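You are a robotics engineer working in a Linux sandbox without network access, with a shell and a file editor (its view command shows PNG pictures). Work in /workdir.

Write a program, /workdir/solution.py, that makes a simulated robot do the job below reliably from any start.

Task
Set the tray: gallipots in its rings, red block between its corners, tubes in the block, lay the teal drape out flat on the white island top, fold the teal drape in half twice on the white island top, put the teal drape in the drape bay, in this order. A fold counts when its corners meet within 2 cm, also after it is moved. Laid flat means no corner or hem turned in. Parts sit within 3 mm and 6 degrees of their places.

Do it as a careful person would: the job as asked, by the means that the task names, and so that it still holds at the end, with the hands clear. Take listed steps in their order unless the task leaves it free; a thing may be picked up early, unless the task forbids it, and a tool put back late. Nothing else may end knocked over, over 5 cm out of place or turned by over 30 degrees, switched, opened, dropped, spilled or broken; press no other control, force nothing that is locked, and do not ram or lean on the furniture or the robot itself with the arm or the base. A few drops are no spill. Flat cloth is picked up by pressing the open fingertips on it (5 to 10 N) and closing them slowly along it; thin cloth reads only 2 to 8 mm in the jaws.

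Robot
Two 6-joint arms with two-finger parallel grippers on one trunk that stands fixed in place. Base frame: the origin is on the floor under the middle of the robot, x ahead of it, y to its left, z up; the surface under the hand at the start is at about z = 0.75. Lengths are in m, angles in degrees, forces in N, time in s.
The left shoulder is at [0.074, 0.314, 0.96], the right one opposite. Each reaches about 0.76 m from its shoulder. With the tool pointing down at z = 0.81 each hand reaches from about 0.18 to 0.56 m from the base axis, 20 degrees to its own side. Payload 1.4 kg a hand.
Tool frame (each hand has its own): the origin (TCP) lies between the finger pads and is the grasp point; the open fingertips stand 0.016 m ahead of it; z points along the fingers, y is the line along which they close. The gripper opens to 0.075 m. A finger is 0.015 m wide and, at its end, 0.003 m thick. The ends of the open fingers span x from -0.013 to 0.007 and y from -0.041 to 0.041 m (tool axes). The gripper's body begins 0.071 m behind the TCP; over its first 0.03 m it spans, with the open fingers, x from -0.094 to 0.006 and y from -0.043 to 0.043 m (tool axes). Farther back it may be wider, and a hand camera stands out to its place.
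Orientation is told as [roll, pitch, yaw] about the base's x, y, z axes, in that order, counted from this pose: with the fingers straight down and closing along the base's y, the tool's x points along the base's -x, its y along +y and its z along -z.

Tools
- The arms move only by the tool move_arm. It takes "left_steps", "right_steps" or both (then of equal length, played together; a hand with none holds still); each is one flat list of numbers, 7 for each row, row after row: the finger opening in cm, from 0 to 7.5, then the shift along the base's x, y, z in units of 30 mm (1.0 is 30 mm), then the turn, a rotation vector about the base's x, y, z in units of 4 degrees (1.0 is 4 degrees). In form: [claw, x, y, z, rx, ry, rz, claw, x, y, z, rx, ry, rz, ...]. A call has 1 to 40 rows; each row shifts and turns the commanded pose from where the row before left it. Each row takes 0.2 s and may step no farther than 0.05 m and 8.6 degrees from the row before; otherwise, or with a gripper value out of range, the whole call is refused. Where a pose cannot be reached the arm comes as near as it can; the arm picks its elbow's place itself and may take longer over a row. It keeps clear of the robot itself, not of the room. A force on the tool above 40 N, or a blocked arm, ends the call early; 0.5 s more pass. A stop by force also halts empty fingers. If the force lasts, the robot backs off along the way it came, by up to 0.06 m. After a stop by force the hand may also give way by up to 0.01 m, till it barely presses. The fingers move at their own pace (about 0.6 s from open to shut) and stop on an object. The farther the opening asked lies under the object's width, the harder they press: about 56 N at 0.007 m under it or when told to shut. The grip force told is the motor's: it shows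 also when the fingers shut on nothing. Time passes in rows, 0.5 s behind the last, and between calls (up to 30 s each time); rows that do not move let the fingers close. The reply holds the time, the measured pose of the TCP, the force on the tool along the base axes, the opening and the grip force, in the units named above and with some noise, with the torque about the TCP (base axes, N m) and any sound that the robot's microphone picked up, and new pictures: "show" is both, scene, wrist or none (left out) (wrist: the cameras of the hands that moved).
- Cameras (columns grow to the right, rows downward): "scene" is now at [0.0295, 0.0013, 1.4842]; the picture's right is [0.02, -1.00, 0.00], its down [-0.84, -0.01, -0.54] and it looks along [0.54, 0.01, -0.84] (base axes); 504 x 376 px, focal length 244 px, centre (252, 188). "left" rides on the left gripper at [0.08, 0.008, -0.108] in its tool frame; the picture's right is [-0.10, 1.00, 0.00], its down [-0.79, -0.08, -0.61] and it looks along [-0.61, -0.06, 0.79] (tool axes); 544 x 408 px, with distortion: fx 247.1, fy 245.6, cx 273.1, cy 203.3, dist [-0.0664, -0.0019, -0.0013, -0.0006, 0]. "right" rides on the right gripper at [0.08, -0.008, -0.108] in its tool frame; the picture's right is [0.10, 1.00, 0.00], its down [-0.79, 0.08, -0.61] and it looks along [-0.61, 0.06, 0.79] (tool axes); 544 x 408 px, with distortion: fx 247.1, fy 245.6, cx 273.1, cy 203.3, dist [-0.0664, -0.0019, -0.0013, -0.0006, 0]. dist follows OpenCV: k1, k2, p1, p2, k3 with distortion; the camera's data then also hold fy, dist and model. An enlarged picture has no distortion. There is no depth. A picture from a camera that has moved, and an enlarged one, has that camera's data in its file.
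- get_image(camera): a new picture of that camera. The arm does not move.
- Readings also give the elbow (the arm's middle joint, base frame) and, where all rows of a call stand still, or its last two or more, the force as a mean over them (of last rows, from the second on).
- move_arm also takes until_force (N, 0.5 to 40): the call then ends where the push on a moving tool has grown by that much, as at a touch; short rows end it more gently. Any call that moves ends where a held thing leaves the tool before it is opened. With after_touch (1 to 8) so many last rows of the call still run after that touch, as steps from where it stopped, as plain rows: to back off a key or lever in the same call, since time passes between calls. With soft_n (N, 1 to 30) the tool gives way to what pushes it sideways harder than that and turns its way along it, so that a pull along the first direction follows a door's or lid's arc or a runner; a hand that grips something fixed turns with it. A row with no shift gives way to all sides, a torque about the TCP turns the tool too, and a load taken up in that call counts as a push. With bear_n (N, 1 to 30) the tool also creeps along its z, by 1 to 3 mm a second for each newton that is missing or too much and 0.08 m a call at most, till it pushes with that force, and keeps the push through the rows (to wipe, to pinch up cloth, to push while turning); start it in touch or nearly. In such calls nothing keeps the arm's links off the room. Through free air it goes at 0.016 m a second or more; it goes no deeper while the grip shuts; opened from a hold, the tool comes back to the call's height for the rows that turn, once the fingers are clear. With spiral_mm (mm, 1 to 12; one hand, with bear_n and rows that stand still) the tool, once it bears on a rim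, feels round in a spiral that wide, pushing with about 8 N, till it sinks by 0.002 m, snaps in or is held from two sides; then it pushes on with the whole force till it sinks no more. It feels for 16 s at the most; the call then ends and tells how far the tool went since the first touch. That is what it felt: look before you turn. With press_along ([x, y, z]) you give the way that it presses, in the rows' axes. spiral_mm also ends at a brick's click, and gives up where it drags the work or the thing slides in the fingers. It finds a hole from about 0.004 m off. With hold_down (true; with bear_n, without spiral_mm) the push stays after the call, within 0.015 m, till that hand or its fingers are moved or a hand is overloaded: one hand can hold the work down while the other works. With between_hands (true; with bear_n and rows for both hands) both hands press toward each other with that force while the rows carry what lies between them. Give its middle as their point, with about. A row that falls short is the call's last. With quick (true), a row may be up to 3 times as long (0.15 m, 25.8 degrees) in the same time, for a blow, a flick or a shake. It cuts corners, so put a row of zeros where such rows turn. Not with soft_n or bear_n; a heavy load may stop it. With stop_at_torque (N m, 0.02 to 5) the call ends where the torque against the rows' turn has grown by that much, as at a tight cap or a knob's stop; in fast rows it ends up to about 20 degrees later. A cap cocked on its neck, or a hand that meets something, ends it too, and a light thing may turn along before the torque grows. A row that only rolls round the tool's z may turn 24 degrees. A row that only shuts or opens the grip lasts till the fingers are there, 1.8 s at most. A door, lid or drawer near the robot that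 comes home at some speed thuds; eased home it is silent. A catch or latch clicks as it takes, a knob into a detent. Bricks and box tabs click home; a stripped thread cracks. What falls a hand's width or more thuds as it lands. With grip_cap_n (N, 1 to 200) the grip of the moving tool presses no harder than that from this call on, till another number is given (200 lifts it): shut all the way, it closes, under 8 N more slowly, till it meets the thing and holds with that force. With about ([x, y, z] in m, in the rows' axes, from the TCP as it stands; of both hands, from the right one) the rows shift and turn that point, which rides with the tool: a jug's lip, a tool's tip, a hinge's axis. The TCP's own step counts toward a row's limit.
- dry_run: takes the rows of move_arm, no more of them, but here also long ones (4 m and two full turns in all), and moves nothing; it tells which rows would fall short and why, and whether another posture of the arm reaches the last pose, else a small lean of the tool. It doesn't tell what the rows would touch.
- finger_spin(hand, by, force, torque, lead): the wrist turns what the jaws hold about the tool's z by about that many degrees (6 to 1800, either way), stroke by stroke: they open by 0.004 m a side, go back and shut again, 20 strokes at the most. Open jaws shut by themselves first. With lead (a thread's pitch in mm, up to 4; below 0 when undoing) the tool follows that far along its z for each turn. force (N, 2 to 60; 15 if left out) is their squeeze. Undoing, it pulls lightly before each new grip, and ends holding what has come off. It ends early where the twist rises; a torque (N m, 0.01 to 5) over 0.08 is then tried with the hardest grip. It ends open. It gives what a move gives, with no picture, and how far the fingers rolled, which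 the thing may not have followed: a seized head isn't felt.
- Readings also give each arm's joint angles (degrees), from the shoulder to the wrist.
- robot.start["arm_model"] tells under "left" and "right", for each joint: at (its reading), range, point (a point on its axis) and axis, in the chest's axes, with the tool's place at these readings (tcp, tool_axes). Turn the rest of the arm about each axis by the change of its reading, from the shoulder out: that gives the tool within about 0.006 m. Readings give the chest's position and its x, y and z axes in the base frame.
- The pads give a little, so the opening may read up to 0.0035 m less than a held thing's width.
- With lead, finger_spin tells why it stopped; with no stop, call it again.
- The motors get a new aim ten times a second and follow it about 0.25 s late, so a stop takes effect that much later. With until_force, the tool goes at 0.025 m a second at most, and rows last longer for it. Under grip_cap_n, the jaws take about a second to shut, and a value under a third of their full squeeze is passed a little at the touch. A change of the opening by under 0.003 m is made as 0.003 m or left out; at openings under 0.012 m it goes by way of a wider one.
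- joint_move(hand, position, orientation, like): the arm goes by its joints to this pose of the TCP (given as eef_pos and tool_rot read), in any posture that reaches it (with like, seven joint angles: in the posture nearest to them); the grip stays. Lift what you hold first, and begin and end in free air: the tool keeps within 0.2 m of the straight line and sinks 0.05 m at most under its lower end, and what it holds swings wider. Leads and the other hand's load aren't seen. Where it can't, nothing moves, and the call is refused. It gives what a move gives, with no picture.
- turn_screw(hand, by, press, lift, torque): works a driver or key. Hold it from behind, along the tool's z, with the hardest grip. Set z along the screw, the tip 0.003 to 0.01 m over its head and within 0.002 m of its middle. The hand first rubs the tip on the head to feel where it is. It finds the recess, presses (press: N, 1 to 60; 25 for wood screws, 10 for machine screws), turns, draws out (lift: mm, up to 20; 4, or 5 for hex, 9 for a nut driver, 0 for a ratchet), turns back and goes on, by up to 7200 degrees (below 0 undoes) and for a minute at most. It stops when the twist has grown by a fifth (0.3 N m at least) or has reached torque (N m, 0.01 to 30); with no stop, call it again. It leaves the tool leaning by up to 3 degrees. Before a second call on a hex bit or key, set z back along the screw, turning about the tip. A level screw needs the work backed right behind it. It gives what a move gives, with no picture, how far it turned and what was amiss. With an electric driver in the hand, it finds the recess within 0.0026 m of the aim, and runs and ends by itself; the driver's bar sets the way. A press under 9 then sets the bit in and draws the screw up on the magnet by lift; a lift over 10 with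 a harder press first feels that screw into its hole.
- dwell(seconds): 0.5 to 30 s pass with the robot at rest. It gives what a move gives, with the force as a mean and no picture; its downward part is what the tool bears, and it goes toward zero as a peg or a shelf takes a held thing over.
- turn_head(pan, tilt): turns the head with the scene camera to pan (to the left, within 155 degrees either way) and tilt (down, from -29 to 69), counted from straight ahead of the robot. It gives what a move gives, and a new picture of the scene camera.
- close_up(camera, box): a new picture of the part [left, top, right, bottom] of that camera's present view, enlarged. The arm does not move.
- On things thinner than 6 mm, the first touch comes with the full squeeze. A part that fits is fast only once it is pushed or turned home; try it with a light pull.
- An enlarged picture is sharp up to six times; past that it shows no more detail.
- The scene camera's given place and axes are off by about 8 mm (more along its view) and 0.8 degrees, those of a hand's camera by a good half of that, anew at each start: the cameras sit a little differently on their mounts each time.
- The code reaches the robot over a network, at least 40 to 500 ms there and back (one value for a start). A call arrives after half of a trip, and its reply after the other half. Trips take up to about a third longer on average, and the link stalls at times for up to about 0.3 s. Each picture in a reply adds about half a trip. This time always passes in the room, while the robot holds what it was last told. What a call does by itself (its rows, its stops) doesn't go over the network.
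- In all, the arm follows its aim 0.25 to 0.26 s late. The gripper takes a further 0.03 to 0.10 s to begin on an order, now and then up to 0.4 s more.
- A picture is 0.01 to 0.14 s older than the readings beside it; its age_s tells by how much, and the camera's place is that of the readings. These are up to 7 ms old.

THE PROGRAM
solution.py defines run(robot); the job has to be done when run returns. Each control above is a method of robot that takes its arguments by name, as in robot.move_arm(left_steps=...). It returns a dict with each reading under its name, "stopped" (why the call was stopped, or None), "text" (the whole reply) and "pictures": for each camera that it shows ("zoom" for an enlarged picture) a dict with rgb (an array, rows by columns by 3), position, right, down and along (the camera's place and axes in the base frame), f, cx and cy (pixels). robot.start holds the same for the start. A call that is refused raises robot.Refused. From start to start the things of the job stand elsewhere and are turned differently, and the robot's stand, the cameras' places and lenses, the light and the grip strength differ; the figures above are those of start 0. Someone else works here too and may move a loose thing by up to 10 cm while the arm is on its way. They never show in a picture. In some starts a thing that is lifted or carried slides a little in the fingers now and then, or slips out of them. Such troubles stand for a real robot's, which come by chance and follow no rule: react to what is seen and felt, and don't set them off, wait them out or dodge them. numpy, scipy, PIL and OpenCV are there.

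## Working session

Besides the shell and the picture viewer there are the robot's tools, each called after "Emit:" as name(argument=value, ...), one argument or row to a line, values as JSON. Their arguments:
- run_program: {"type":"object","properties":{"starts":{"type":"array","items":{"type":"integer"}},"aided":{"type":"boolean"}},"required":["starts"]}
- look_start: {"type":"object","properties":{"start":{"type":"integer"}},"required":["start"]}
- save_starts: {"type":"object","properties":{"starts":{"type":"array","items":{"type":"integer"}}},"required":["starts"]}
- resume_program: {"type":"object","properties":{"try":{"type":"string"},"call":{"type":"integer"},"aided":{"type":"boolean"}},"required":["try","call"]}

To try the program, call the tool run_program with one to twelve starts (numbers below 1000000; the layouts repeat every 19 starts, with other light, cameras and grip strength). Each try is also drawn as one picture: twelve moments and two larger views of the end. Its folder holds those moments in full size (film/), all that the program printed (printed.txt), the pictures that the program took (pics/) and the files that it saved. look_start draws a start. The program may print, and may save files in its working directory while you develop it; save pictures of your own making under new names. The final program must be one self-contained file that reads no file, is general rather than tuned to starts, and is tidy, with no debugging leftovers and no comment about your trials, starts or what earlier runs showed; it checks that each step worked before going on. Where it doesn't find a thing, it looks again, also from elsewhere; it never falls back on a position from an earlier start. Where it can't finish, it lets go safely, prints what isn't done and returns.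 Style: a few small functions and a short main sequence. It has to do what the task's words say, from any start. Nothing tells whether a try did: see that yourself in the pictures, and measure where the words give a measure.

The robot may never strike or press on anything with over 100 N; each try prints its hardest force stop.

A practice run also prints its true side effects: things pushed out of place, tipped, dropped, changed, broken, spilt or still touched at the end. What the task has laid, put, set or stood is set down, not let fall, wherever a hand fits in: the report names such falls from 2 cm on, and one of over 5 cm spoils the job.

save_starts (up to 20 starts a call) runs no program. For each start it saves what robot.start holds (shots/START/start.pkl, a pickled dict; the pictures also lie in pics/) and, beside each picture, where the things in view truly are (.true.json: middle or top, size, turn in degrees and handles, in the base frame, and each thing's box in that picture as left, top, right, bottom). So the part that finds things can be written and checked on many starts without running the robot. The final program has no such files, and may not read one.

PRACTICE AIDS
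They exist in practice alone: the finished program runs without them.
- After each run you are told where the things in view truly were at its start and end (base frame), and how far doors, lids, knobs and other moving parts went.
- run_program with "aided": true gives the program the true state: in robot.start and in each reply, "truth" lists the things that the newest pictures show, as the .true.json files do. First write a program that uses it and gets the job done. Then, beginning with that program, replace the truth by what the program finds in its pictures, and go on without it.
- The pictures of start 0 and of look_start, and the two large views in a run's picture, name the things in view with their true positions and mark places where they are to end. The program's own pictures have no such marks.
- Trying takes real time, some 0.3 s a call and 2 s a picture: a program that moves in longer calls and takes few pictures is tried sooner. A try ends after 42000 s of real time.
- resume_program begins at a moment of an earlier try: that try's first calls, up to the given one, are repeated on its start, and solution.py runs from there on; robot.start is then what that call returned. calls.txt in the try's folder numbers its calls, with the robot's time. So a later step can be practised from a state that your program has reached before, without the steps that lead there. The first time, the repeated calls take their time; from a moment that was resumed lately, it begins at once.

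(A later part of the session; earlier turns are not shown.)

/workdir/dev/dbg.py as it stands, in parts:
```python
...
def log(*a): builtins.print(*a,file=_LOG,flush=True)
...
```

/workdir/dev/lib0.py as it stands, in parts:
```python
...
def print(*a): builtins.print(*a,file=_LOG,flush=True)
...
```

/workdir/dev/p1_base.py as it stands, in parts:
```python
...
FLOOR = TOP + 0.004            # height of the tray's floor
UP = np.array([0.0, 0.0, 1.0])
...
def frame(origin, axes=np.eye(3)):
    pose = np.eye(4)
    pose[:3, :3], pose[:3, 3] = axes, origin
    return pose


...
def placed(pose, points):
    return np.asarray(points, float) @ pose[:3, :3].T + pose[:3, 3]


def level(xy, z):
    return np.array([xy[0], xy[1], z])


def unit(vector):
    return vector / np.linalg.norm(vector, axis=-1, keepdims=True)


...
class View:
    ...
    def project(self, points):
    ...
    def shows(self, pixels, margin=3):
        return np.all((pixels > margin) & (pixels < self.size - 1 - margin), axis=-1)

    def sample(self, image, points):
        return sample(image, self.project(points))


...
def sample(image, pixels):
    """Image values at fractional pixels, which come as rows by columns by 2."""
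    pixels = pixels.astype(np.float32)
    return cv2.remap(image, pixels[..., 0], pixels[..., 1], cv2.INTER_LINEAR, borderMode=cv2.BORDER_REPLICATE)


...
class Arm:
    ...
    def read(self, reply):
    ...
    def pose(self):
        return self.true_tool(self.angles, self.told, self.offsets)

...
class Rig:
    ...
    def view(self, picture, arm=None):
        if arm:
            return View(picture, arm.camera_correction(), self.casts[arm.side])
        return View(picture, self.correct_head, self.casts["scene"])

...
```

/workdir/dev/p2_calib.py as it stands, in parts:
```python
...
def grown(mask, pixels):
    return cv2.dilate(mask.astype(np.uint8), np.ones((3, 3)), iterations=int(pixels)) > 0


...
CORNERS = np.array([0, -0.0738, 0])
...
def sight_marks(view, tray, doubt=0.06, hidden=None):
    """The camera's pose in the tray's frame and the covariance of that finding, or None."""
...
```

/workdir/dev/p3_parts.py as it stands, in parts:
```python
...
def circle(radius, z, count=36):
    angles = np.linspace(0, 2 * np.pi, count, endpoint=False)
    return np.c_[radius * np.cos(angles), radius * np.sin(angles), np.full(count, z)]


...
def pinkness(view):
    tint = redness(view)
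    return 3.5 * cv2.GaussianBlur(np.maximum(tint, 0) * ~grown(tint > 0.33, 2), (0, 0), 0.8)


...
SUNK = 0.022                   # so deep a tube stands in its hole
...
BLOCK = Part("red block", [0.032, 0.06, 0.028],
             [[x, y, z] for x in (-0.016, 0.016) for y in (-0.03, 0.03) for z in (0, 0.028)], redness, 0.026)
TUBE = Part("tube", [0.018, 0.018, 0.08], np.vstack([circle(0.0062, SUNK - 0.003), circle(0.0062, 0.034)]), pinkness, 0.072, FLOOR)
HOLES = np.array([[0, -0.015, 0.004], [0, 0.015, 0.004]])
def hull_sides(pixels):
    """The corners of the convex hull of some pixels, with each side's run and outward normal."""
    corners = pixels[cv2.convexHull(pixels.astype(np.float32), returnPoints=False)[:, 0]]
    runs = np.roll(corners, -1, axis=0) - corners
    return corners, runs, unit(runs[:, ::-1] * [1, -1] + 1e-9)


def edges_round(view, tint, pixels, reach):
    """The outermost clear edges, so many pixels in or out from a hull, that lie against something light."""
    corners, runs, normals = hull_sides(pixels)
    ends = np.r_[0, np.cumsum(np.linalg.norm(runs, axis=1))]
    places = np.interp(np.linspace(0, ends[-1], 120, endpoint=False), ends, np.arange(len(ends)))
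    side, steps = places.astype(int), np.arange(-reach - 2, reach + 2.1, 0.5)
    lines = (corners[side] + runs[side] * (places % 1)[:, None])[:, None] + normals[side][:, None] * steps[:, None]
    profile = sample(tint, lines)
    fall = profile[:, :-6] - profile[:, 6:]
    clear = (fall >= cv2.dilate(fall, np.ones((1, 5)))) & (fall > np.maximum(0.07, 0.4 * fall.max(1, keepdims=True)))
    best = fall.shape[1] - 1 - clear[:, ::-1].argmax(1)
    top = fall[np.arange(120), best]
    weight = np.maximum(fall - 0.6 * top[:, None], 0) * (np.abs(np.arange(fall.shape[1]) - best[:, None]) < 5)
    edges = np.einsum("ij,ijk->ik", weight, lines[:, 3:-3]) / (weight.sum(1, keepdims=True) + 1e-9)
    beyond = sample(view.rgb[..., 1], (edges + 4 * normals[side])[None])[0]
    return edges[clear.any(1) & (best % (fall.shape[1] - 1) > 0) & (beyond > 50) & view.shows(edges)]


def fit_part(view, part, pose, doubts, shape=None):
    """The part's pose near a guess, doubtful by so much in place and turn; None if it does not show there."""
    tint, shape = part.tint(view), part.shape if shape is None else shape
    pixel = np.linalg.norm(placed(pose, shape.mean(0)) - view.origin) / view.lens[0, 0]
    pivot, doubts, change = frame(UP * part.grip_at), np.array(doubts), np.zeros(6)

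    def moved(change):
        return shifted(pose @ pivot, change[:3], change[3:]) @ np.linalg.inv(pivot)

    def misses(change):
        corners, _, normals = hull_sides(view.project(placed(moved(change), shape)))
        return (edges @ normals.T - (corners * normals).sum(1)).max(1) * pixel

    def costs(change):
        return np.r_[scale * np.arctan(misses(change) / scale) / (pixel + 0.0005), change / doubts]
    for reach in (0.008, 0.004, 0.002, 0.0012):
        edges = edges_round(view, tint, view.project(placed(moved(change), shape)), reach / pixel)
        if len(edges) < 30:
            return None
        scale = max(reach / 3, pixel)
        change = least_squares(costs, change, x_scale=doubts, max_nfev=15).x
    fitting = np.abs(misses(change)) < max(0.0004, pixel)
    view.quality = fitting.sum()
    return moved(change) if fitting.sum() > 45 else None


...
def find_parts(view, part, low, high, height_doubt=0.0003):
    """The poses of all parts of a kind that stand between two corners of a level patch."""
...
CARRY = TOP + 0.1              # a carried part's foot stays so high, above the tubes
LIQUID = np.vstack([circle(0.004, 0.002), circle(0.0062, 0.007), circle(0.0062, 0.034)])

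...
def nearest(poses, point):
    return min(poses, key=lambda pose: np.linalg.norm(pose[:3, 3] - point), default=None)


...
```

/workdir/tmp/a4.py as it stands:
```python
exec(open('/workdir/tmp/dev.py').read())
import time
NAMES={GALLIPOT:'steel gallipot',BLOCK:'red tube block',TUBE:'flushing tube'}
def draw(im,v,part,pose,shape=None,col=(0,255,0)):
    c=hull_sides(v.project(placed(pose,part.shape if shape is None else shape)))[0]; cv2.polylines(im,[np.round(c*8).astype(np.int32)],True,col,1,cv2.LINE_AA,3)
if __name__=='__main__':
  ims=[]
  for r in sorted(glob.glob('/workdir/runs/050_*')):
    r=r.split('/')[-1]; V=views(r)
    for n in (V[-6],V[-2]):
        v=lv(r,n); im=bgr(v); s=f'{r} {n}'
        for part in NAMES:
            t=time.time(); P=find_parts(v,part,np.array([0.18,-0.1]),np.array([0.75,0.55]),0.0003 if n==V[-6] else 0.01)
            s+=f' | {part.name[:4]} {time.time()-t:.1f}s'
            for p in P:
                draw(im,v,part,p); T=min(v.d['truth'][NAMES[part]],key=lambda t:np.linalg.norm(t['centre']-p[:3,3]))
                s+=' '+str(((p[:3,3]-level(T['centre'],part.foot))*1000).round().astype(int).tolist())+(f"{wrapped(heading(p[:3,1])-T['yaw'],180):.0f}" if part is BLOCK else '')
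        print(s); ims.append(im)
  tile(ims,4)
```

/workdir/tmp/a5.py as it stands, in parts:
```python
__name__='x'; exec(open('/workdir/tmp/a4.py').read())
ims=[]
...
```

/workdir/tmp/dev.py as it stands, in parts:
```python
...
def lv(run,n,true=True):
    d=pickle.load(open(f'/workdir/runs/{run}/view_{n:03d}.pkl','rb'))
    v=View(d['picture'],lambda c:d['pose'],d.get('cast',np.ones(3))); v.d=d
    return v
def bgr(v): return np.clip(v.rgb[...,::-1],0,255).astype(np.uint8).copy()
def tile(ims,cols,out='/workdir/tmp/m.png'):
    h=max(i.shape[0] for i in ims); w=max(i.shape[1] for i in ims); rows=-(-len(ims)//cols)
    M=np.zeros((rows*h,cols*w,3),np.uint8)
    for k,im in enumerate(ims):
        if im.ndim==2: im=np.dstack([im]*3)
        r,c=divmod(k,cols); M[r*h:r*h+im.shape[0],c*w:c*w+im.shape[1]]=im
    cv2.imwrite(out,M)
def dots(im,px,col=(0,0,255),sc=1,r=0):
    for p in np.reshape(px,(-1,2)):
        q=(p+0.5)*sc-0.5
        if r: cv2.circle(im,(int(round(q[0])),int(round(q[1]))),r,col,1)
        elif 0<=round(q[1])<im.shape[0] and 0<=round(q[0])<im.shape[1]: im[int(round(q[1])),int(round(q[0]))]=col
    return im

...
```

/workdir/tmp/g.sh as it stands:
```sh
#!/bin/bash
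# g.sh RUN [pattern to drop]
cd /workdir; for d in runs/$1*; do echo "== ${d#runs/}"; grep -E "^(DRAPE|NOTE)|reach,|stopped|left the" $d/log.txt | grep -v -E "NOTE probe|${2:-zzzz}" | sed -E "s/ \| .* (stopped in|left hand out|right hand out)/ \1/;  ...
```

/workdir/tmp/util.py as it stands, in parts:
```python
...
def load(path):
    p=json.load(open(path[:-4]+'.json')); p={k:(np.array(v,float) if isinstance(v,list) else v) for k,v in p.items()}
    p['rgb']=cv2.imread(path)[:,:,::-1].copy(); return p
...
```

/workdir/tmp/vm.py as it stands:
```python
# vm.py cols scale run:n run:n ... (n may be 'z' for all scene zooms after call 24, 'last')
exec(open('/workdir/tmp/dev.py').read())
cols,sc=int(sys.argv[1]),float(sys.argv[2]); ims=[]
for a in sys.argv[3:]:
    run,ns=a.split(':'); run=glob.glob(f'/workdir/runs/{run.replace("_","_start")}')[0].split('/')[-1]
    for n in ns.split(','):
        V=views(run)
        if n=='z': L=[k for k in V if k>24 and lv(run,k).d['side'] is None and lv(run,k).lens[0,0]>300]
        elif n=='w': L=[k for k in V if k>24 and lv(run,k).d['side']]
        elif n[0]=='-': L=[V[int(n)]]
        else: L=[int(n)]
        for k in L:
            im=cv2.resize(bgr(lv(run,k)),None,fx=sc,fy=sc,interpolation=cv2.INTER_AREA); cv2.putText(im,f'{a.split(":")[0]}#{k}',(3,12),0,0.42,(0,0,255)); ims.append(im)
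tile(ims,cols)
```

Emit:
run_program(
  starts=[3,4,9],
  aided=true,
)

```text
start 3: the program ran to its end; ended at 320 s after 196 calls; force stops 0; side effects: none; picture: runs/052_start3/film.png
truly, at the start (base frame, m): steel gallipot middle [0.314, 0.423, 0.765], turned 122.0 degrees; steel gallipot middle [0.399, 0.449, 0.765], turned -63.0 degrees; red tube block middle [0.531, 0.421, 0.764], turned -99.0 degrees; flushing tube middle [0.629, 0.447, 0.794], turned -86.0 degrees; flushing tube middle [0.673, 0.45, 0.794], turned -86.0 degrees; teal drape middle [0.429, -0.178, 0.756], its own corners [[0.363, -0.015, 0.751], [0.259, -0.352, 0.751], [0.479, -0.318, 0.751], [0.58, 0.004, 0.751]], 47% lying open; white island top top [0.525, -0.115, 0.75], turned -90.0 degrees; drape bay top [0.536, 0.23, 0.754], turned -90.0 degrees; transfer tray middle [0.478, 0.23, 0.76], turned -90.0 degrees; island labels drawer middle [0.41, 0.165, 0.617], slid to 0.0 (shut 0.0, open 0.361)
truly, at the end (base frame, m): steel gallipot middle [0.349, 0.247, 0.769], turned 94.0 degrees; steel gallipot middle [0.351, 0.318, 0.769], turned -84.0 degrees; red tube block middle [0.351, 0.156, 0.768], turned -89.0 degrees; flushing tube middle [0.351, 0.14, 0.799], turned 169.0 degrees; flushing tube middle [0.308, 0.144, 0.763], turned -164.0 degrees; teal drape middle [0.429, -0.178, 0.756], its own corners [[0.363, -0.015, 0.751], [0.259, -0.352, 0.751], [0.479, -0.318, 0.751], [0.58, 0.004, 0.751]], 47% lying open; white island top top [0.525, -0.115, 0.75], turned -90.0 degrees; drape bay top [0.536, 0.23, 0.754], turned -90.0 degrees; yellow carry incubator lid middle [0.379, -0.855, 0.913], turned to -0.0 degrees (shut 0.0, open 95.0); island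 denuding drawer middle [0.41, -0.445, 0.617], slid to 0.0 (shut 0.0, open 0.361); yellow carry incubator middle [0.39, -0.855, 0.838], turned 90.0 degrees; transfer tray middle [0.478, 0.23, 0.76], turned -90.0 degrees
truly, parts that move: island labels drawer slides from 0 (shut) to 361 (open) mm: 0 at the start, 0 to 0 on the way, 0 at the end; yellow carry incubator lid turns from 0 (shut) to 95 (open) degrees: -0 at the start, -0 to -0 on the way, -0 at the end; island denuding drawer slides from 0 (shut) to 361 (open) mm: 0 at the start, 0 to 0 on the way, 0 at the end; island tissue drawer slides from 0 (shut) to 361 (open) mm: 0 at the start, 0 to 0 on the way, 0 at the end

start 4: the program ran to its end; ended at 195 s after 173 calls; force stops 0; side effects: none; picture: runs/052_start4/film.png
truly, at the start (base frame, m): steel gallipot middle [0.306, 0.308, 0.765], turned -158.0 degrees; steel gallipot middle [0.438, 0.328, 0.765], turned -105.0 degrees; red tube block middle [0.497, 0.331, 0.764], turned -91.0 degrees; flushing tube middle [0.553, 0.345, 0.794], turned -90.0 degrees; flushing tube middle [0.597, 0.345, 0.794], turned -90.0 degrees; teal drape middle [0.443, -0.259, 0.756], its own corners [[0.305, -0.148, 0.751], [0.378, -0.493, 0.751], [0.554, -0.357, 0.751], [0.486, -0.026, 0.751]], 47% lying open; white island top top [0.525, -0.215, 0.75], turned -90.0 degrees; drape bay top [0.536, 0.13, 0.754], turned -90.0 degrees; transfer tray middle [0.478, 0.13, 0.76], turned -90.0 degrees; island labels drawer middle [0.41, 0.065, 0.617], slid to 0.0 (shut 0.0, open 0.361); white tube stand middle [0.575, 0.345, 0.763], turned -90.0 degrees
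truly, at the end (base frame, m): steel gallipot middle [0.349, 0.219, 0.769], turned -168.0 degrees; steel gallipot middle [0.438, 0.328, 0.765], turned -105.0 degrees; red tube block middle [0.351, 0.054, 0.768], turned -90.0 degrees; flushing tube middle [0.351, 0.039, 0.799], turned 174.0 degrees; flushing tube middle [0.051, 0.198, 0.054], turned -121.0 degrees; teal drape middle [0.443, -0.259, 0.756], its own corners [[0.305, -0.148, 0.751], [0.378, -0.493, 0.751], [0.554, -0.357, 0.751], [0.486, -0.026, 0.751]], 47% lying open; white island top top [0.525, -0.215, 0.75], turned -90.0 degrees; drape bay top [0.536, 0.13, 0.754], turned -90.0 degrees; island denuding drawer middle [0.41, -0.545, 0.617], slid to 0.0 (shut 0.0, open 0.361)
truly, parts that move: island labels drawer slides from 0 (shut) to 361 (open) mm: 0 at the start, 0 to 0 on the way, 0 at the end; island denuding drawer slides from 0 (shut) to 361 (open) mm: 0 at the start, 0 to 0 on the way, 0 at the end; island tissue drawer slides from 0 (shut) to 361 (open) mm: 0 at the start, 0 to 0 on the way, 0 at the end

start 9: the program ran to its end; ended at 217 s after 187 calls; force stops 0; side effects: none; picture: runs/052_start9/film.png
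truly, at the start (base frame, m): steel gallipot middle [0.295, 0.306, 0.765], turned -78.0 degrees; steel gallipot middle [0.361, 0.283, 0.765], turned -91.0 degrees; red tube block middle [0.435, 0.279, 0.764], turned -99.0 degrees; flushing tube middle [0.529, 0.255, 0.794], turned -75.0 degrees; flushing tube middle [0.571, 0.266, 0.794], turned -75.0 degrees; teal drape middle [0.462, -0.344, 0.756], its own corners [[0.314, -0.248, 0.751], [0.423, -0.584, 0.751], [0.583, -0.43, 0.751], [0.482, -0.108, 0.751]], 48% lying open; white island top top [0.475, -0.265, 0.75], turned -90.0 degrees; drape bay top [0.486, 0.08, 0.754], turned -90.0 degrees; transfer tray middle [0.428, 0.08, 0.76], turned -90.0 degrees; island labels drawer middle [0.36, 0.015, 0.617], slid to 0.0 (shut 0.0, open 0.361); white tube stand middle [0.55, 0.261, 0.763], turned -75.0 degrees
truly, at the end (base frame, m): steel gallipot middle [0.301, 0.099, 0.769], turned -79.0 degrees; steel gallipot middle [0.3, 0.168, 0.769], turned -88.0 degrees; red tube block middle [0.301, 0.005, 0.771], turned -87.0 degrees; flushing tube middle [0.309, -0.01, 0.801], turned -161.0 degrees; flushing tube middle [0.307, 0.022, 0.801], turned -167.0 degrees; teal drape middle [0.462, -0.344, 0.756], its own corners [[0.314, -0.248, 0.751], [0.423, -0.584, 0.751], [0.583, -0.43, 0.751], [0.482, -0.108, 0.751]], 48% lying open; white island top top [0.475, -0.265, 0.75], turned -90.0 degrees; drape bay top [0.486, 0.08, 0.754], turned -90.0 degrees; island denuding drawer middle [0.36, -0.595, 0.617], slid to 0.0 (shut 0.0, open 0.361)
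truly, parts that move: island labels drawer slides from 0 (shut) to 361 (open) mm: 0 at the start, 0 to 0 on the way, 0 at the end; island denuding drawer slides from 0 (shut) to 361 (open) mm: 0 at the start, 0 to 0 on the way, 0 at the end; island tissue drawer slides from 0 (shut) to 361 (open) mm: 0 at the start, 0 to 0 on the way, 0 at the end
```

```bash
cd /workdir; for r in 3 4 9; do tmp/g.sh 052_start$r | awk '/see tube/{f=1} f||/==|FAILED/'; done
```

```text
== 052_start3
see tube 128 50 615.7 456.3 756.9 
see tube 132 49 619.7 454.2 756.6 
see tube 135 48 620. 454.4 757.8 
width .017 lean 30.0 J3 49.0
held 144 90 1.5 6. 10.7 1.5 -.4 0. 
tray 145 -1.4 -2.9 2.8 -0. 0. -.2 
 true-est .7 -5.4 -.2 tilt 1 yaw 170.0 true 3. -92. 92. 
held 151 93 1.1 5.9 10.8 1.2 -.3 0. 
tray 152 -2.5 6.1 .8 0. 0. 0. 
 true-est .7 4.1 -2.2 tilt 1 yaw 169.0 true 1. -94. 77. 
 true-est .9 1.8 -1.4 tilt 3 yaw 169.0 true 1. -89. 45. 
 true-est 1. -1.2 1. tilt 0 yaw 169.0 true 1. -90. 45. 
survey 4 1 1 
see tube 164 45 None
see tube 167 47 662.3 457.6 755.5 
see tube 170 44 None
width .017 lean 40.0 J3 50.0
held 179 86 1.9 7.2 8.8 1.1 -0. .1 
tray 180 0. 0. 0. 0. 0. 0. 
 true-est 4.7 -2.6 -2.7 tilt 2 yaw 169.0 true 4. -62. 90. 
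held 184 67 1.9 8.1 8.7 1.4 .1 0. 
tray 185 -2.5 -1.1 2.1 -0. 0. -.2 
 true-est 1.6 -2.7 -2. tilt 2 yaw 170.0 true 4. -61. 72. 
 true-est 1.7 3.4 2.4 tilt 9 yaw 172.0 true 8. -69. 68. 
 true-est 1. -31.2 1. tilt 0 yaw 169.0 true 1. -90. 45. 
== 052_start4
see tube 110 47 551.1 358. 756.8 
see tube 113 48 550.2 360.3 757.8 
see tube 115 52 547.7 359.7 760.1 
width .017 lean 15.0 J3 63.0
held 124 93 1.4 7.6 7. 1.5 .4 .1 
tray 125 .8 -3.8 .4 -0. -0. -.2 
 true-est 1. -3.2 -9.1 tilt 1 yaw 174.0 true 2. -89. 87. 
held 131 82 1.9 12.5 10.2 4.6 -.5 -0. 
tray 132 .1 -3.7 1.1 -0. -0. -.1 
 true-est 1.1 -3.2 -7.8 tilt 1 yaw 174.0 true 2. -92. 67. 
 true-est 2.6 -2.7 -7. tilt 1 yaw 174.0 true 2. -92. 45. 
 true-est 1. -3.2 1. tilt 0 yaw 174.0 true 1. -92. 45. 
survey 3 1 1 
see tube 144 46 595.9 360. 756.5 
see tube 146 34 None
see tube 148 54 585.3 359.8 760.5 
width .0168 lean 25.0 J3 63.0
held 155 74 1.3 2.9 7. .8 -.6 0. 
tray 156 .9 -2.4 .6 -0. -0. .2 
 true-est 1. -9.6 -6.8 tilt 0 yaw 175.0 true 0. -66. 86. 
held 161 53 -.8 4.1 6.3 1.1 2.4 -0. 
tray 162 -.8 -3.6 .6 -0. -0. .2 
 true-est -.1 -9.3 -7.9 tilt 0 yaw 175.0 true 2. -67. 68. 
 true-est -1.8 -4.2 -5.2 tilt 9 yaw 175.0 true 4. -74. 68. 
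 true-est -6. -16.2 24. tilt 17 yaw -179.0 true -6. -75. 68. 
== 052_start9
see tube 120 44 None
see tube 124 42 None
see tube 126 43 None
width .0172 lean 15.0 J3 69.0
held 135 93 2.1 8. 13.1 1.5 -1.6 -0. 
tray 136 -2.5 -2.4 .2 0. 0. 2.2 
 true-est 3.3 -1.7 -2.1 tilt 1 yaw -161.0 true 3. -88. 92. 
held 142 85 2.2 12.4 15.8 5.1 -1.5 0. 
tray 143 -2.3 -2.6 -0. 0. 0. 2.3 
 true-est 3.2 -2.7 -1.5 tilt 1 yaw -158.0 true 4. -91. 75. 
 true-est 2.8 -.5 -1.4 tilt 2 yaw -159.0 true 1. -92. 47. 
 true-est 9. -1.2 3. tilt 14 yaw -160.0 true 9. -90. 47. 
survey 3 1 2 
see tube 155 47 583. 268.4 756.3 
see tube 158 48 582.8 270. 757.1 
see tube 160 46 582.5 269.8 757.8 
width .017 lean 20.0 J3 59.0
held 169 60 1. 5.5 7.2 .9 .2 -.1 
tray 170 -1.1 4.3 .2 0. 0. 2. 
 true-est 3.4 5.1 -5.1 tilt 3 yaw -162.0 true 2. -58. 89. 
held 175 47 1. 11. 11.2 3.7 0. -0. 
tray 176 .6 -3.1 1.6 -0. 0. 1.6 
 true-est 3.4 -3.1 -3.1 tilt 3 yaw -160.0 true 2. -54. 71. 
 true-est 3.7 1.7 -1.4 tilt 5 yaw -160.0 true 4. -59. 57. 
 true-est 7. .8 3. tilt 13 yaw -167.0 true 7. -58. 47. 
```

```bash
cd /workdir && tmp/g.sh 052_start4 | sed -n 12,22p; tmp/g.sh 052_start9 | grep -A12 "see red" | head -13; python3 tmp/vm.py 4 0.85 052_3:128,132,135,144,145,146,151,155 052_4:115,161,162,165
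```

```text
tray 38 -.8 1.6 -.9 .2 .7 .1 
 true-est -12.1 179.8 -15.7 tilt 0 yaw -163.0 true -12. 200. 11. 
 true-est -9.8 178.4 -3.7 tilt 0 yaw -163.0 true -12. 200. 11. 
 true-est -12. 180.6 -4. tilt 0 yaw -163.0 true -12. 200. 11. 
survey 2 1 2 
see gallipot 49 89 331.9 337. 751.6 
see gallipot 51 89 331.5 338.5 750.4 
see gallipot 53 91 331.8 337.6 749.9 
width .0401 lean .0 J3 121.0
held 62 67 0. .9 -.6 -0. .5 -.1 
tray 63 -3.2 1.5 -1.1 .4 .8 -.2 
see red block 86 120 443.9 281.8 746.3 
see red block 90 120 444. 282. 746.7 
see red block 93 114 445. 281. 746. 
width .0598 lean .0 J3 87.0
held 102 91 -.2 1.7 0. .2 -.2 .4 
tray 103 -0. 1.3 -.4 .2 0. -.2 
 true-est -1.3 -1.3 .6 tilt 1 yaw -89.0 true -1. -75. 60. 
held 108 69 -.2 .1 .4 .3 .3 .2 
tray 109 -.6 .7 .2 -.2 1. -.2 
 true-est -.7 -1.2 .8 tilt 1 yaw -90.0 true -1. -75. 27. 
 true-est -3. -1.9 2.6 tilt 1 yaw -90.0 true -3. -76. 20. 
 true-est -1. -1.2 3. tilt 12 yaw -87.0 true -1. -75. 17. 
survey 2 1 2 
```

View /workdir/tmp/m.png

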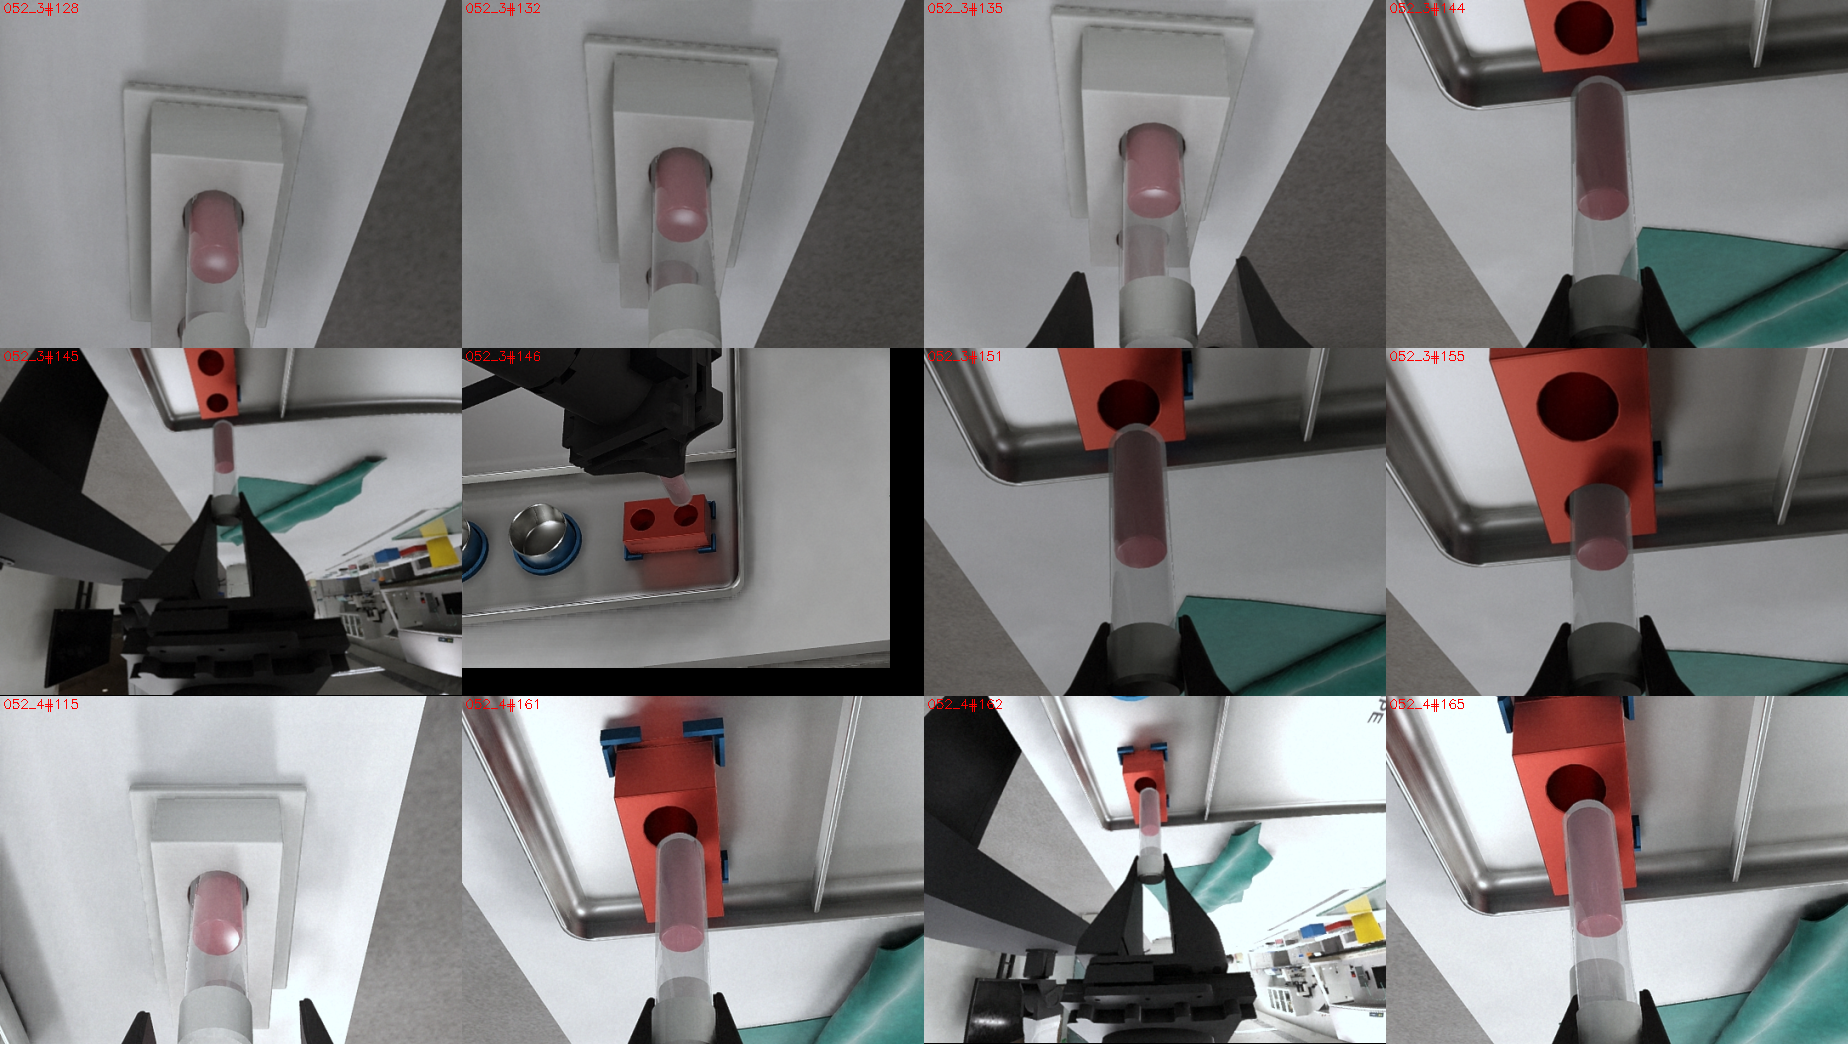

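```bash
cd /workdir && grep -E "^#(9[6-9]|10[0-9]|11[0-3]) move" runs/052_start9/log.txt | cut -c1-150; echo; grep -E "^#(1[34][0-9]|15[0-5]) move" runs/052_start3/log.txt | cut -c1-150; echo; sed -n '/^#23 /,/^#38 /p' runs/052_start4/log.txt | sed -E 's/err.*\] F/F/' | cut -c1-250
```

```text
#96 move_arm t=122.8 | l n=2 at [0.4436 0.2825 0.8716] err [-0.3  0.6 -1. ][-0.1  0.3 -0.1  0.2 -0.   0. ] F[-1.6 -0.3 -4.5] w=0.0598 g=17.1 
#97 move_arm t=125.4 | l n=10 at [0.3126 0.0073 0.8743] err [ 4.1  1.1 -1.3][-0.5  0.2 -0.1 -0.5  0.1 -0.5] F[ 2.5 -1.6 -1.5] w=0.0598 g=17.3 
#98 move_arm t=126.7 | l n=3 at [0.3077 0.0086 0.8201] err [-0.7  2.4 -4.4][-0.2  0.7 -0.   0.2 -0.1 -0.1] F[-2.1  2.8  0.8] w=0.0598 g=16.3 
#99 move_arm t=127.5 | l n=1 at [0.3075 0.0078 0.821 ] err [-0.9  1.6 -3.5][-0.1  0.5  0.1  0.   0.  -0.1] F[ 3.3 -1.1 -1.9] w=0.0598 g=17.1 
#100 move_arm t=128.3 | l n=1 at [0.3092 0.0051 0.8245] err [ 0.8 -1.1 -0.1][-0.  -0.1  0.1 -0.4 -0.   0.4] F[ 2.2 -2.2 -1.5] w=0.0598 g=17.1 
#101 move_arm t=129.1 | l n=1 at [0.3086 0.0058 0.8244] err [ 0.2 -0.4 -0.2][ 0.1  0.  -0.  -0.1  0.1 -0.1] F[ 1.8 -2.3 -2.2] w=0.0598 g=17.8 
#104 move_arm t=130.8 | l n=2 at [0.3067 0.0075 0.7896] err [-1.7  1.7 -1.3][ 0.1  0.2  0.1  0.3  0.2 -0.2] F[-0.8  3.3 -0.1] w=0.0598 g=17.5 
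#105 move_arm t=131.6 | l n=1 at [0.3081 0.0064 0.7904] err [-0.3  0.6 -0.6][ 0.   0.   0.1 -0.   0.2  0.1] F[-1.2  2.6 -2.7] w=0.0598 g=17.1 
#106 move_arm t=132.4 | l n=1 at [0.3096 0.0069 0.7905] err [ 1.2  1.1 -0.5][-0.2  0.   0.1 -0.1  0.2  0. ] F[ 0.7 -0.1 -2.8] w=0.0598 g=16.8 
#107 move_arm t=133.2 | l n=1 at [0.3082 0.0054 0.7917] err [-0.2 -0.5  0.9][ 0.1 -0.  -0.2  0.2 -0.1 -0.4] F[-0.1  0.9 -2.6] w=0.0598 g=17.4 
#110 move_arm t=134.9 | l n=2 at [0.3084 0.0052 0.783 ] err [ 0.  -0.2  2.4][ 0.1 -0.4  0.1  0.2  0.1  0.1] F[-3.6  1.8  2.7] w=0.0598 g=17.3 
#112 move_arm t=136.2 | l n=1 at [0.3082 0.0052 0.7831] err [-0.2 -0.2  2.6][ 0.1 -0.4  0.1  0.2  0.1  0.2] F[-1.   1.   0.9] w=0.0737 g=0.1 
#113 move_arm t=137.4 | l n=3 at [0.3099 0.0043 0.8238] err [ 1.5 -1.2  3.3][-0.  -0.6  0.1 -0.3  0.   0.1] F[ 1.2 -2.2 -2.1] w=0.0737 g=0.0 

#130 move_arm t=217.8 | l n=1 at [0.6061 0.4545 0.8639] err [-0.8  0.7  1.1][-0.  -0.1 -0.2  0.4  0.1 -0.1] F[-5.2 -1.  -0.3] w=0.0378 g=0.2 
#131 move_arm t=219.1 | l n=1 at [0.6079 0.454  0.8609] err [ 0.9  0.2 -1.7][-0.   0.1  0.3 -0.6 -0.1  0.1] F[-9.4 -1.9 -0.2] w=0.0378 g=0.0 
#133 move_arm t=221.4 | l n=3 at [0.6177 0.4548 0.8267] err [-1.9  0.6 -2. ][-0.1 -0.1  0.5 -0.1 -0.  -0.2] F[-7.6 -1.2 -0.8] w=0.0378 g=0.1 
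#134 move_arm t=222.5 | l n=1 at [0.6191 0.4545 0.8272] err [-0.5  0.3 -1.3][-0.  -0.1  0.5 -0.4  0.  -0.2] F[-2.7 -0.6  0.2] w=0.0378 g=0.0 
#136 move_arm t=225.9 | l n=1 at [0.6218 0.455  0.8285] err [2.1 0.7 0.1][-0.   0.4 -0.6 -0.1 -0.  -0. ] F[-0.9  0.1  0.5] w=0.017 g=16.0 {'grip_cap_n
#137 move_arm t=229.2 | l n=4 at [0.6204 0.4551 0.8649] err [0.7 0.8 1.4][-0.  -0.  -0.2 -0.1  0.2  0.2] F[ 6.   2.2 -0.5] w=0.017 g=16.0 
#138 move_arm t=230.8 | l n=2 at [0.5944 0.447  0.9206] err [-0.3  0.  -4.6][ 0.   0.1  0.7 -0.6  0.  -0.1] F[-3.6 -1.6 -2.4] w=0.017 g=16.1 
#139 move_arm t=235.8 | l n=20 at [0.3318 0.1436 0.9233] err [1.8 1.1 2.5][-0.3 -0.  -0.6  0.5  0.1  0. ] F[ 0.8 -1.  -0.1] w=0.017 g=16.0 
#140 move_arm t=237.8 | l n=3 at [0.3297 0.1406 0.8767] err [-0.3 -2.1 -2.2][ 0.2  0.6 -0.2 -0.2 -0.3  0. ] F[ 0.5 -0.4  0.4] w=0.017 g=16.2 
#141 move_arm t=239.6 | l n=1 at [0.3299 0.1426 0.8778] err [-0.1  0.1 -1.1][-0.1  0.3 -0.1  0.1 -0.2 -0.1] F[ 3.3 -1.4  0.1] w=0.017 g=16.2 
#142 move_arm t=240.8 | l n=1 at [0.3297 0.1417 0.879 ] err [-0.3 -0.9  0.2][ 0.1  0.1 -0.1  0.1 -0.2 -0.1] F[ 3.6  0.1 -0.1] w=0.017 g=15.5 
#143 move_arm t=241.9 | l n=1 at [0.3305 0.142  0.8797] err [ 0.5 -0.5  1. ][-0.1 -0.1 -0.  -0.1 -0.2 -0. ] F[ 4.4 -1.2 -0.3] w=0.017 g=15.7 
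#147 move_arm t=245.1 | l n=1 at [0.3287 0.14   0.8622] err [ 0.3  0.4 -1.2][-0.1  0.   0.4 -0.6 -0.   0.1] F[0.8 1.2 2.1] w=0.017 g=16.2 
#148 move_arm t=246.9 | l n=1 at [0.3302 0.1382 0.8642] err [ 1.7 -1.6  0.7][ 0.2  0.3 -0.6  0.2  0.2 -0. ] F[-1.7  1.5 -0.7] w=0.017 g=15.9 
#149 move_arm t=248.7 | l n=1 at [0.329  0.1384 0.8644] err [ 0.5 -1.3  0.8][ 0.1  0.1 -0.3  0.2 -0.   0.1] F[-1.2  0.6 -1.4] w=0.017 g=15.3 
#150 move_arm t=250.3 | l n=1 at [0.3279 0.1395 0.8647] err [-0.6 -0.2  1.2][ 0.1 -0.5  0.3 -0.2 -0.  -0. ] F[-1.6  0.7 -1.3] w=0.017 g=16.3 
#154 move_arm t=254.7 | l n=6 at [0.3277 0.1469 0.8319] err [ 0.1 -1.7  1.5][ 0.  -0.  -0.2  0.2 -0.5 -0.1] F[-1.  -1.9  3.3] w=0.017 g=15.9 

#23 move_arm t=50.8 | l n=10 at [0.3053 0.3089 0.8561] F[-1.5  0.9  0.9] w=0.0619 g=0.0 
#24 close_up t=None {'camera': 'left', 'box': [198, 72, 358, 192]}
NOTE see gallipot 24 86 [300.5 314.2 751.7]
#25 move_arm t=52.2 | l n=3 at [0.3004 0.3139 0.8144] F[-0.4 -0.4  0.6] w=0.0619 g=0.1 
#26 close_up t=None {'camera': 'left', 'box': [183, 86, 367, 224]}
NOTE see gallipot 26 87 [300.2 315.5 750.7]
#27 move_arm t=53.5 | l n=3 at [0.2995 0.3153 0.7781] F[ 0.  -0.2  1.7] w=0.0619 g=0.0 
#28 close_up t=None {'camera': 'left', 'box': [160, 106, 391, 279]}
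NOTE see gallipot 28 83 [300.2 314.7 750.3]
#29 move_arm t=55.6 | l n=1 at [0.2982 0.3163 0.7757] F[-0.8 -0.6  0. ] w=0.0403 g=19.4 {'grip_cap_n': 20}
NOTE width 0.0403 lean 0.0 J3 130.0
#30 move_arm t=57.0 | l n=4 at [0.2982 0.3158 0.8114] F[-2.6 -0.2 -2.6] w=0.0403 g=19.8 
#31 move_arm t=58.5 | l n=2 at [0.3007 0.3151 0.8781] F[-1.6  0.8 -2. ] w=0.0246 g=0.0  heard: thud stopped in row 2 (left hand): the held thing left the tool; the commanded pose is now the measured one
#32 move_arm t=60.3 | l n=6 at [0.3487 0.1526 0.8758] F[-3.4  1.6  0.4] w=0.0 g=38.8 
#33 move_arm t=61.5 | l n=3 at [0.3495 0.1545 0.8238] F[-0.3 -1.6  1.9] w=0.0 g=39.5 
#34 close_up t=None {'camera': 'left', 'box': [156, 111, 389, 285]}
NOTE held 34 0 None
#35 get_image t=None {'camera': 'left'} taken
NOTE tray 35 [-0.6  2.  -1.1  0.1  0.6  0. ]
NOTE  true-est [-11.7 182.6 -49.5] tilt 0 yaw -163.0 true [-12. 200.  11.]
#36 move_arm t=63.1 | l n=2 at [0.3493 0.1567 0.7903] F[-0.5 -0.4  1.6] w=0.0 g=39.6 
#37 close_up t=None {'camera': 'left', 'box': [156, 110, 389, 285]}
NOTE held 37 0 None
#38 get_image t=None {'camera': 'left'} taken
```

```bash
cd /workdir; cat > tmp/a6.py <<'E'
__name__='x'; exec(open('/workdir/tmp/a4.py').read())
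ims=[]
for r,n in (('052_start3',144),('052_start3',151),('052_start3',179),('052_start3',184),('052_start4',124),('052_start4',131),('052_start4',155),('052_start4',161)):
    v,w=lv(r,n),lv(r,n+1); tray=pickle.load(open(f'/workdir/runs/{r}/cal.pkl','rb'))['tray']
    b=fit_part(w,BLOCK,tray@frame(CORNERS),[.005]*3+[.005,.005,.03])
    if b is None: b=tray@frame(CORNERS); print('noblock')
    B=w.d['truth']['red tube block'][0]; T=max(w.d['truth']['flushing tube'],key=lambda t:t['centre'][2])
    foot=b[:3,3]+np.array(T['centre'])-UP*.04-(np.array(B['centre'])-UP*.014)
    shape=lambda p: np.vstack([circle(p[0],p[1]),circle(p[0],p[2])])
    p=np.array([.0069,.001,.038,0,0])
    for reach in (14,6,3):
        e=edges_round(v,pinkness(v),v.project(foot+[p[3],0,0]+shape(p)),reach)
        def m(p):
            c,_,nn=hull_sides(v.project(foot+[p[3],0,0]+shape(p))); return (e@nn.T-(c*nn).sum(1)).max(1)
        p=least_squares(m,p,loss='cauchy',f_scale=reach/3,x_scale=.001).x
    print(r,n,p*1000,(np.abs(m(p))<1).sum(),'in hand',placed(np.linalg.inv(v.d['tool']),foot+UP*.072)*1000)
    im=bgr(v); dots(im,e,(0,255,0)); ims.append(np.vstack([im[60:330,180:360],np.dstack([np.clip(pinkness(v)*300,0,255).astype(np.uint8)]*3)[60:330,180:360]]))
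tile(ims,8)
E
python3 tmp/a6.py
```

```text
052_start3 144 [ 6.7692  1.7479 37.8798  0.2145  0.    ] 118 in hand [-2.7156  0.4798  0.3459]
052_start3 151 [ 6.2834 11.8872 43.1864  0.8276  0.    ] 75 in hand [ 6.6192  0.426  -2.8316]
noblock
052_start3 179 [ 6.7393  4.9739 40.7221 -3.7542  0.    ] 104 in hand [-2.1472  3.8889  3.213 ]
052_start3 184 [ 6.8082  3.6907 39.3681 -0.5725  0.    ] 70 in hand [-2.5519  0.6272  2.6243]
052_start4 124 [ 6.8393  2.0245 40.4926 -0.0117  0.    ] 94 in hand [ 1.0325 -0.3989  4.1138]
052_start4 131 [ 6.9516  3.4286 38.8927 -0.4887  0.    ] 86 in hand [ 0.6195 -0.4862  2.8483]
052_start4 155 [ 6.8845  1.2016 39.2723 -0.1416  0.    ] 91 in hand [ 1.2278  0.5319 -2.4688]
052_start4 161 [ 7.9611  4.3048 37.9895  0.5547  0.    ] 73 in hand [ 1.8731 -0.4548 -1.6118]
```

View /workdir/tmp/m.png

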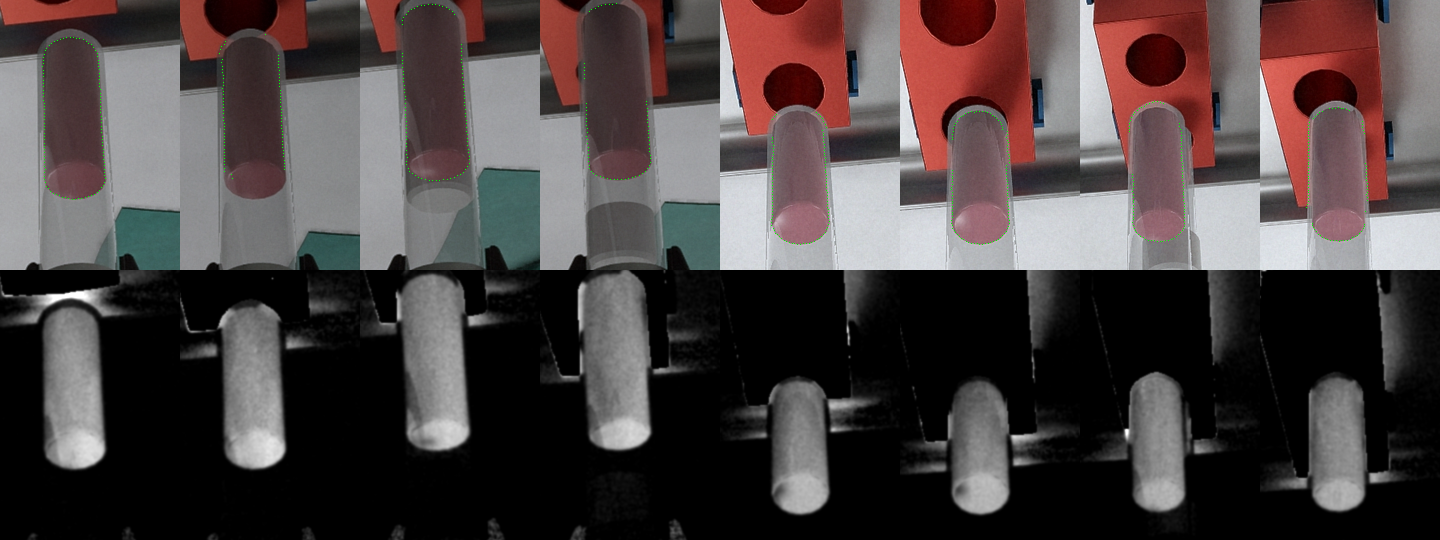

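```bash
cd /workdir && python3 - <<'E'
s=open('dev/p3_parts.py').read()
old=s[s.index("    clear = (fall >="):s.index("def fit_part")]
new='''    best, top = fall.argmax(1), fall.max(1)
    weight = np.maximum(fall - 0.6 * top[:, None], 0) * (np.abs(np.arange(fall.shape[1]) - best[:, None]) < 5)
    edges = np.einsum("ij,ijk->ik", weight, lines[:, 3:-3]) / (weight.sum(1, keepdims=True) + 1e-9)
    beyond = sample(view.rgb[..., 0], (edges + 2 * normals[side])[None])[0]
    return edges[(top > 0.07) & (best % (fall.shape[1] - 1) > 0) & (beyond > 50) & view.shows(edges)]


'''
s=s.replace(old,new).replace("The outermost clear edges","The clearest edges")
s=s.replace("circle(0.0062, SUNK - 0.003), circle(0.0062, 0.034)","circle(0.0068, SUNK - 0.003), circle(0.0068, 0.0385)")
s=s.replace("np.vstack([circle(0.004, 0.002), circle(0.0062, 0.007), circle(0.0062, 0.034)])","np.vstack([circle(0.0068, 0.001), circle(0.0068, 0.0385)])")
s=s.replace("~grown(tint > 0.33, 2)","~grown(tint > 0.33, max(2, round(0.0012 * view.lens[0, 0] / 0.17)))")
open('dev/p3_parts.py','w').write(s)
E
cat > tmp/a6.py <<'E'
__name__='x'; exec(open('/workdir/tmp/a4.py').read())
import re
for r in ('051_start0','051_start3','052_start3','052_start4','052_start9'):
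    tray=pickle.load(open(f'/workdir/runs/{r}/cal.pkl','rb'))['tray']; out=r
    for l in open(f'/workdir/runs/{r}/log.txt'):
        m=re.match(r'NOTE see (\D+) (\d+)',l)
        if m:
            part=[p for p in NAMES if p.name==m[1]][0]; v=lv(r,int(m[2])); c=v.d['tool'][:3,3]; c=c+unit(v.d['tool'][:3,2]-UP)*(c[2]-part.foot-part.grip_at)
            p=nearest(find_parts(v,part,c-.03,c+.03,0.01),c)
            if p is None: out+=f' [{part.name[0]} none {getattr(v,"quality",0)}]'; continue
            held=np.linalg.inv(v.d['tool'])@p; out+=f' [{part.name[0]}{v.quality} {p[0,3]*1000:.0f},{p[2,3]*1000-750:.0f}]'
        m=re.match(r'NOTE held (\d+)',l)
        if m:
            v,w=lv(r,int(m[1])),lv(r,int(m[1])+1)
            p=fit_part(v,part,v.d['tool']@held,[.004]*3+[.015]*3,LIQUID if part is TUBE else None)
            if p is None: out+=f' none {getattr(v,"quality",0)}'; continue
            if part is TUBE:
                ref=fit_part(w,BLOCK,tray@frame(CORNERS),[.005]*3+[.005,.005,.03]); O=np.array(w.d['truth']['red tube block'][0]['centre'])-UP*.014
                if ref is None: continue
            else: ref=w.pose@np.linalg.inv(sight_marks(w,tray,.01)[0]); O=level(np.array(w.d['truth']['transfer tray'][0]['centre'])+[-.128,-.0014,0],FLOOR)
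            c=placed(np.linalg.inv(ref)@p,UP*part.size[2]/2); T=min(w.d['truth'][NAMES[part]],key=lambda t:np.linalg.norm(t['centre']-O-c))
            out+=f' q{v.quality}'+str(((T['centre']-O-c)*1000).round(1).tolist())
        if 'NOTE survey' in l: print(out); out=' '
    print(out)
E
python3 tmp/a6.py
```

```text
051_start0
  [g83 293,-4] [g92 292,-3] [g86 292,-3] [g74 291,0] q75[-0.0, -0.4, 0.7] q76[-1.3, 0.8, 2.4]
  [g88 366,-3] [g91 366,-2] [g87 366,-2] [g73 365,1] q76[-0.5, 0.2, 0.3] q76[-1.3, 0.2, 1.9]
  [r120 432,-2] [r120 432,-1] [r120 432,-1] [r110 433,-1] q88[-0.6, 0.4, 0.3] q86[-0.8, 0.1, 0.7]
 
051_start3
  [g85 293,-4] [g100 291,-3] [g92 291,-3] [g80 290,-2] q74[-0.1, -0.4, 1.7] q77[-2.1, -0.5, 2.9]
  [g88 378,-4] [g92 378,-3] [g89 377,-4] [g70 376,-0] q71[-1.4, 0.8, 2.5] q73[-1.3, 0.1, 2.3]
  [r120 530,-2]
052_start3
  [g88 292,-4] [g94 290,-3] [g69 289,-1] q76[-0.3, 0.8, 1.8] q75[-0.8, 0.7, 2.2]
  [g92 377,-4] [g93 376,-2] [g72 374,-0] q73[-1.4, 0.2, 2.0] q74[-1.3, 0.3, 2.3]
  [r120 522,-3] [r120 523,-2] [r108 523,-2] q92[0.6, 0.2, 1.7] q66[-0.4, -0.1, 1.1]
  [t103 614,10] [t110 618,9] [t108 620,9] q115[0.4, 10.0, -1.3]
  [t102 658,9] [t107 660,8] [t107 665,8] q87[-0.1, -1.6, -2.6]
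052_start4
  [g87 303,-4] [g102 303,-4] [g73 301,-0] none 0 none 0
  [g75 334,-4] [g91 334,-4] [g79 332,-1] q81[-0.6, -0.4, 1.2] q76[-1.6, 0.2, 1.6]
  [r120 493,-3] [r120 494,-3] [r118 494,-4] q91[-0.2, 0.8, 1.6] q83[-1.1, -0.2, 1.4]
  [t81 553,-1] [t97 552,1] [t98 548,5] q118[0.2, 1.1, -1.2] q105[0.7, 0.9, 0.0]
  [t93 590,8] [t95 590,7] [t107 591,5] q101[-0.1, -0.0, -0.7] q86[-0.7, 0.4, -0.4]
052_start9
  [g93 303,-5] [g109 303,-5] [g79 302,-2] q76[-0.7, 0.5, 0.8] q77[-0.8, 0.5, 2.2]
  [g99 370,-6] [g100 370,-5] [g83 370,-4] q87[-1.7, -0.3, 2.1] q81[-1.8, 0.6, 2.6]
  [r120 444,-4] [r120 444,-3] [r117 445,-4] q91[-1.3, 0.1, 0.6] q86[-0.7, 0.3, 0.8]
  [t94 539,3] [t87 538,4] [t97 535,7] q119[3.5, -0.7, -5.7] q103[3.2, -1.3, -5.3]
  [t91 582,3] [t89 579,7] [t106 578,7] q83[1.9, 8.1, -4.0] q84[1.9, -0.9, -7.7]
```

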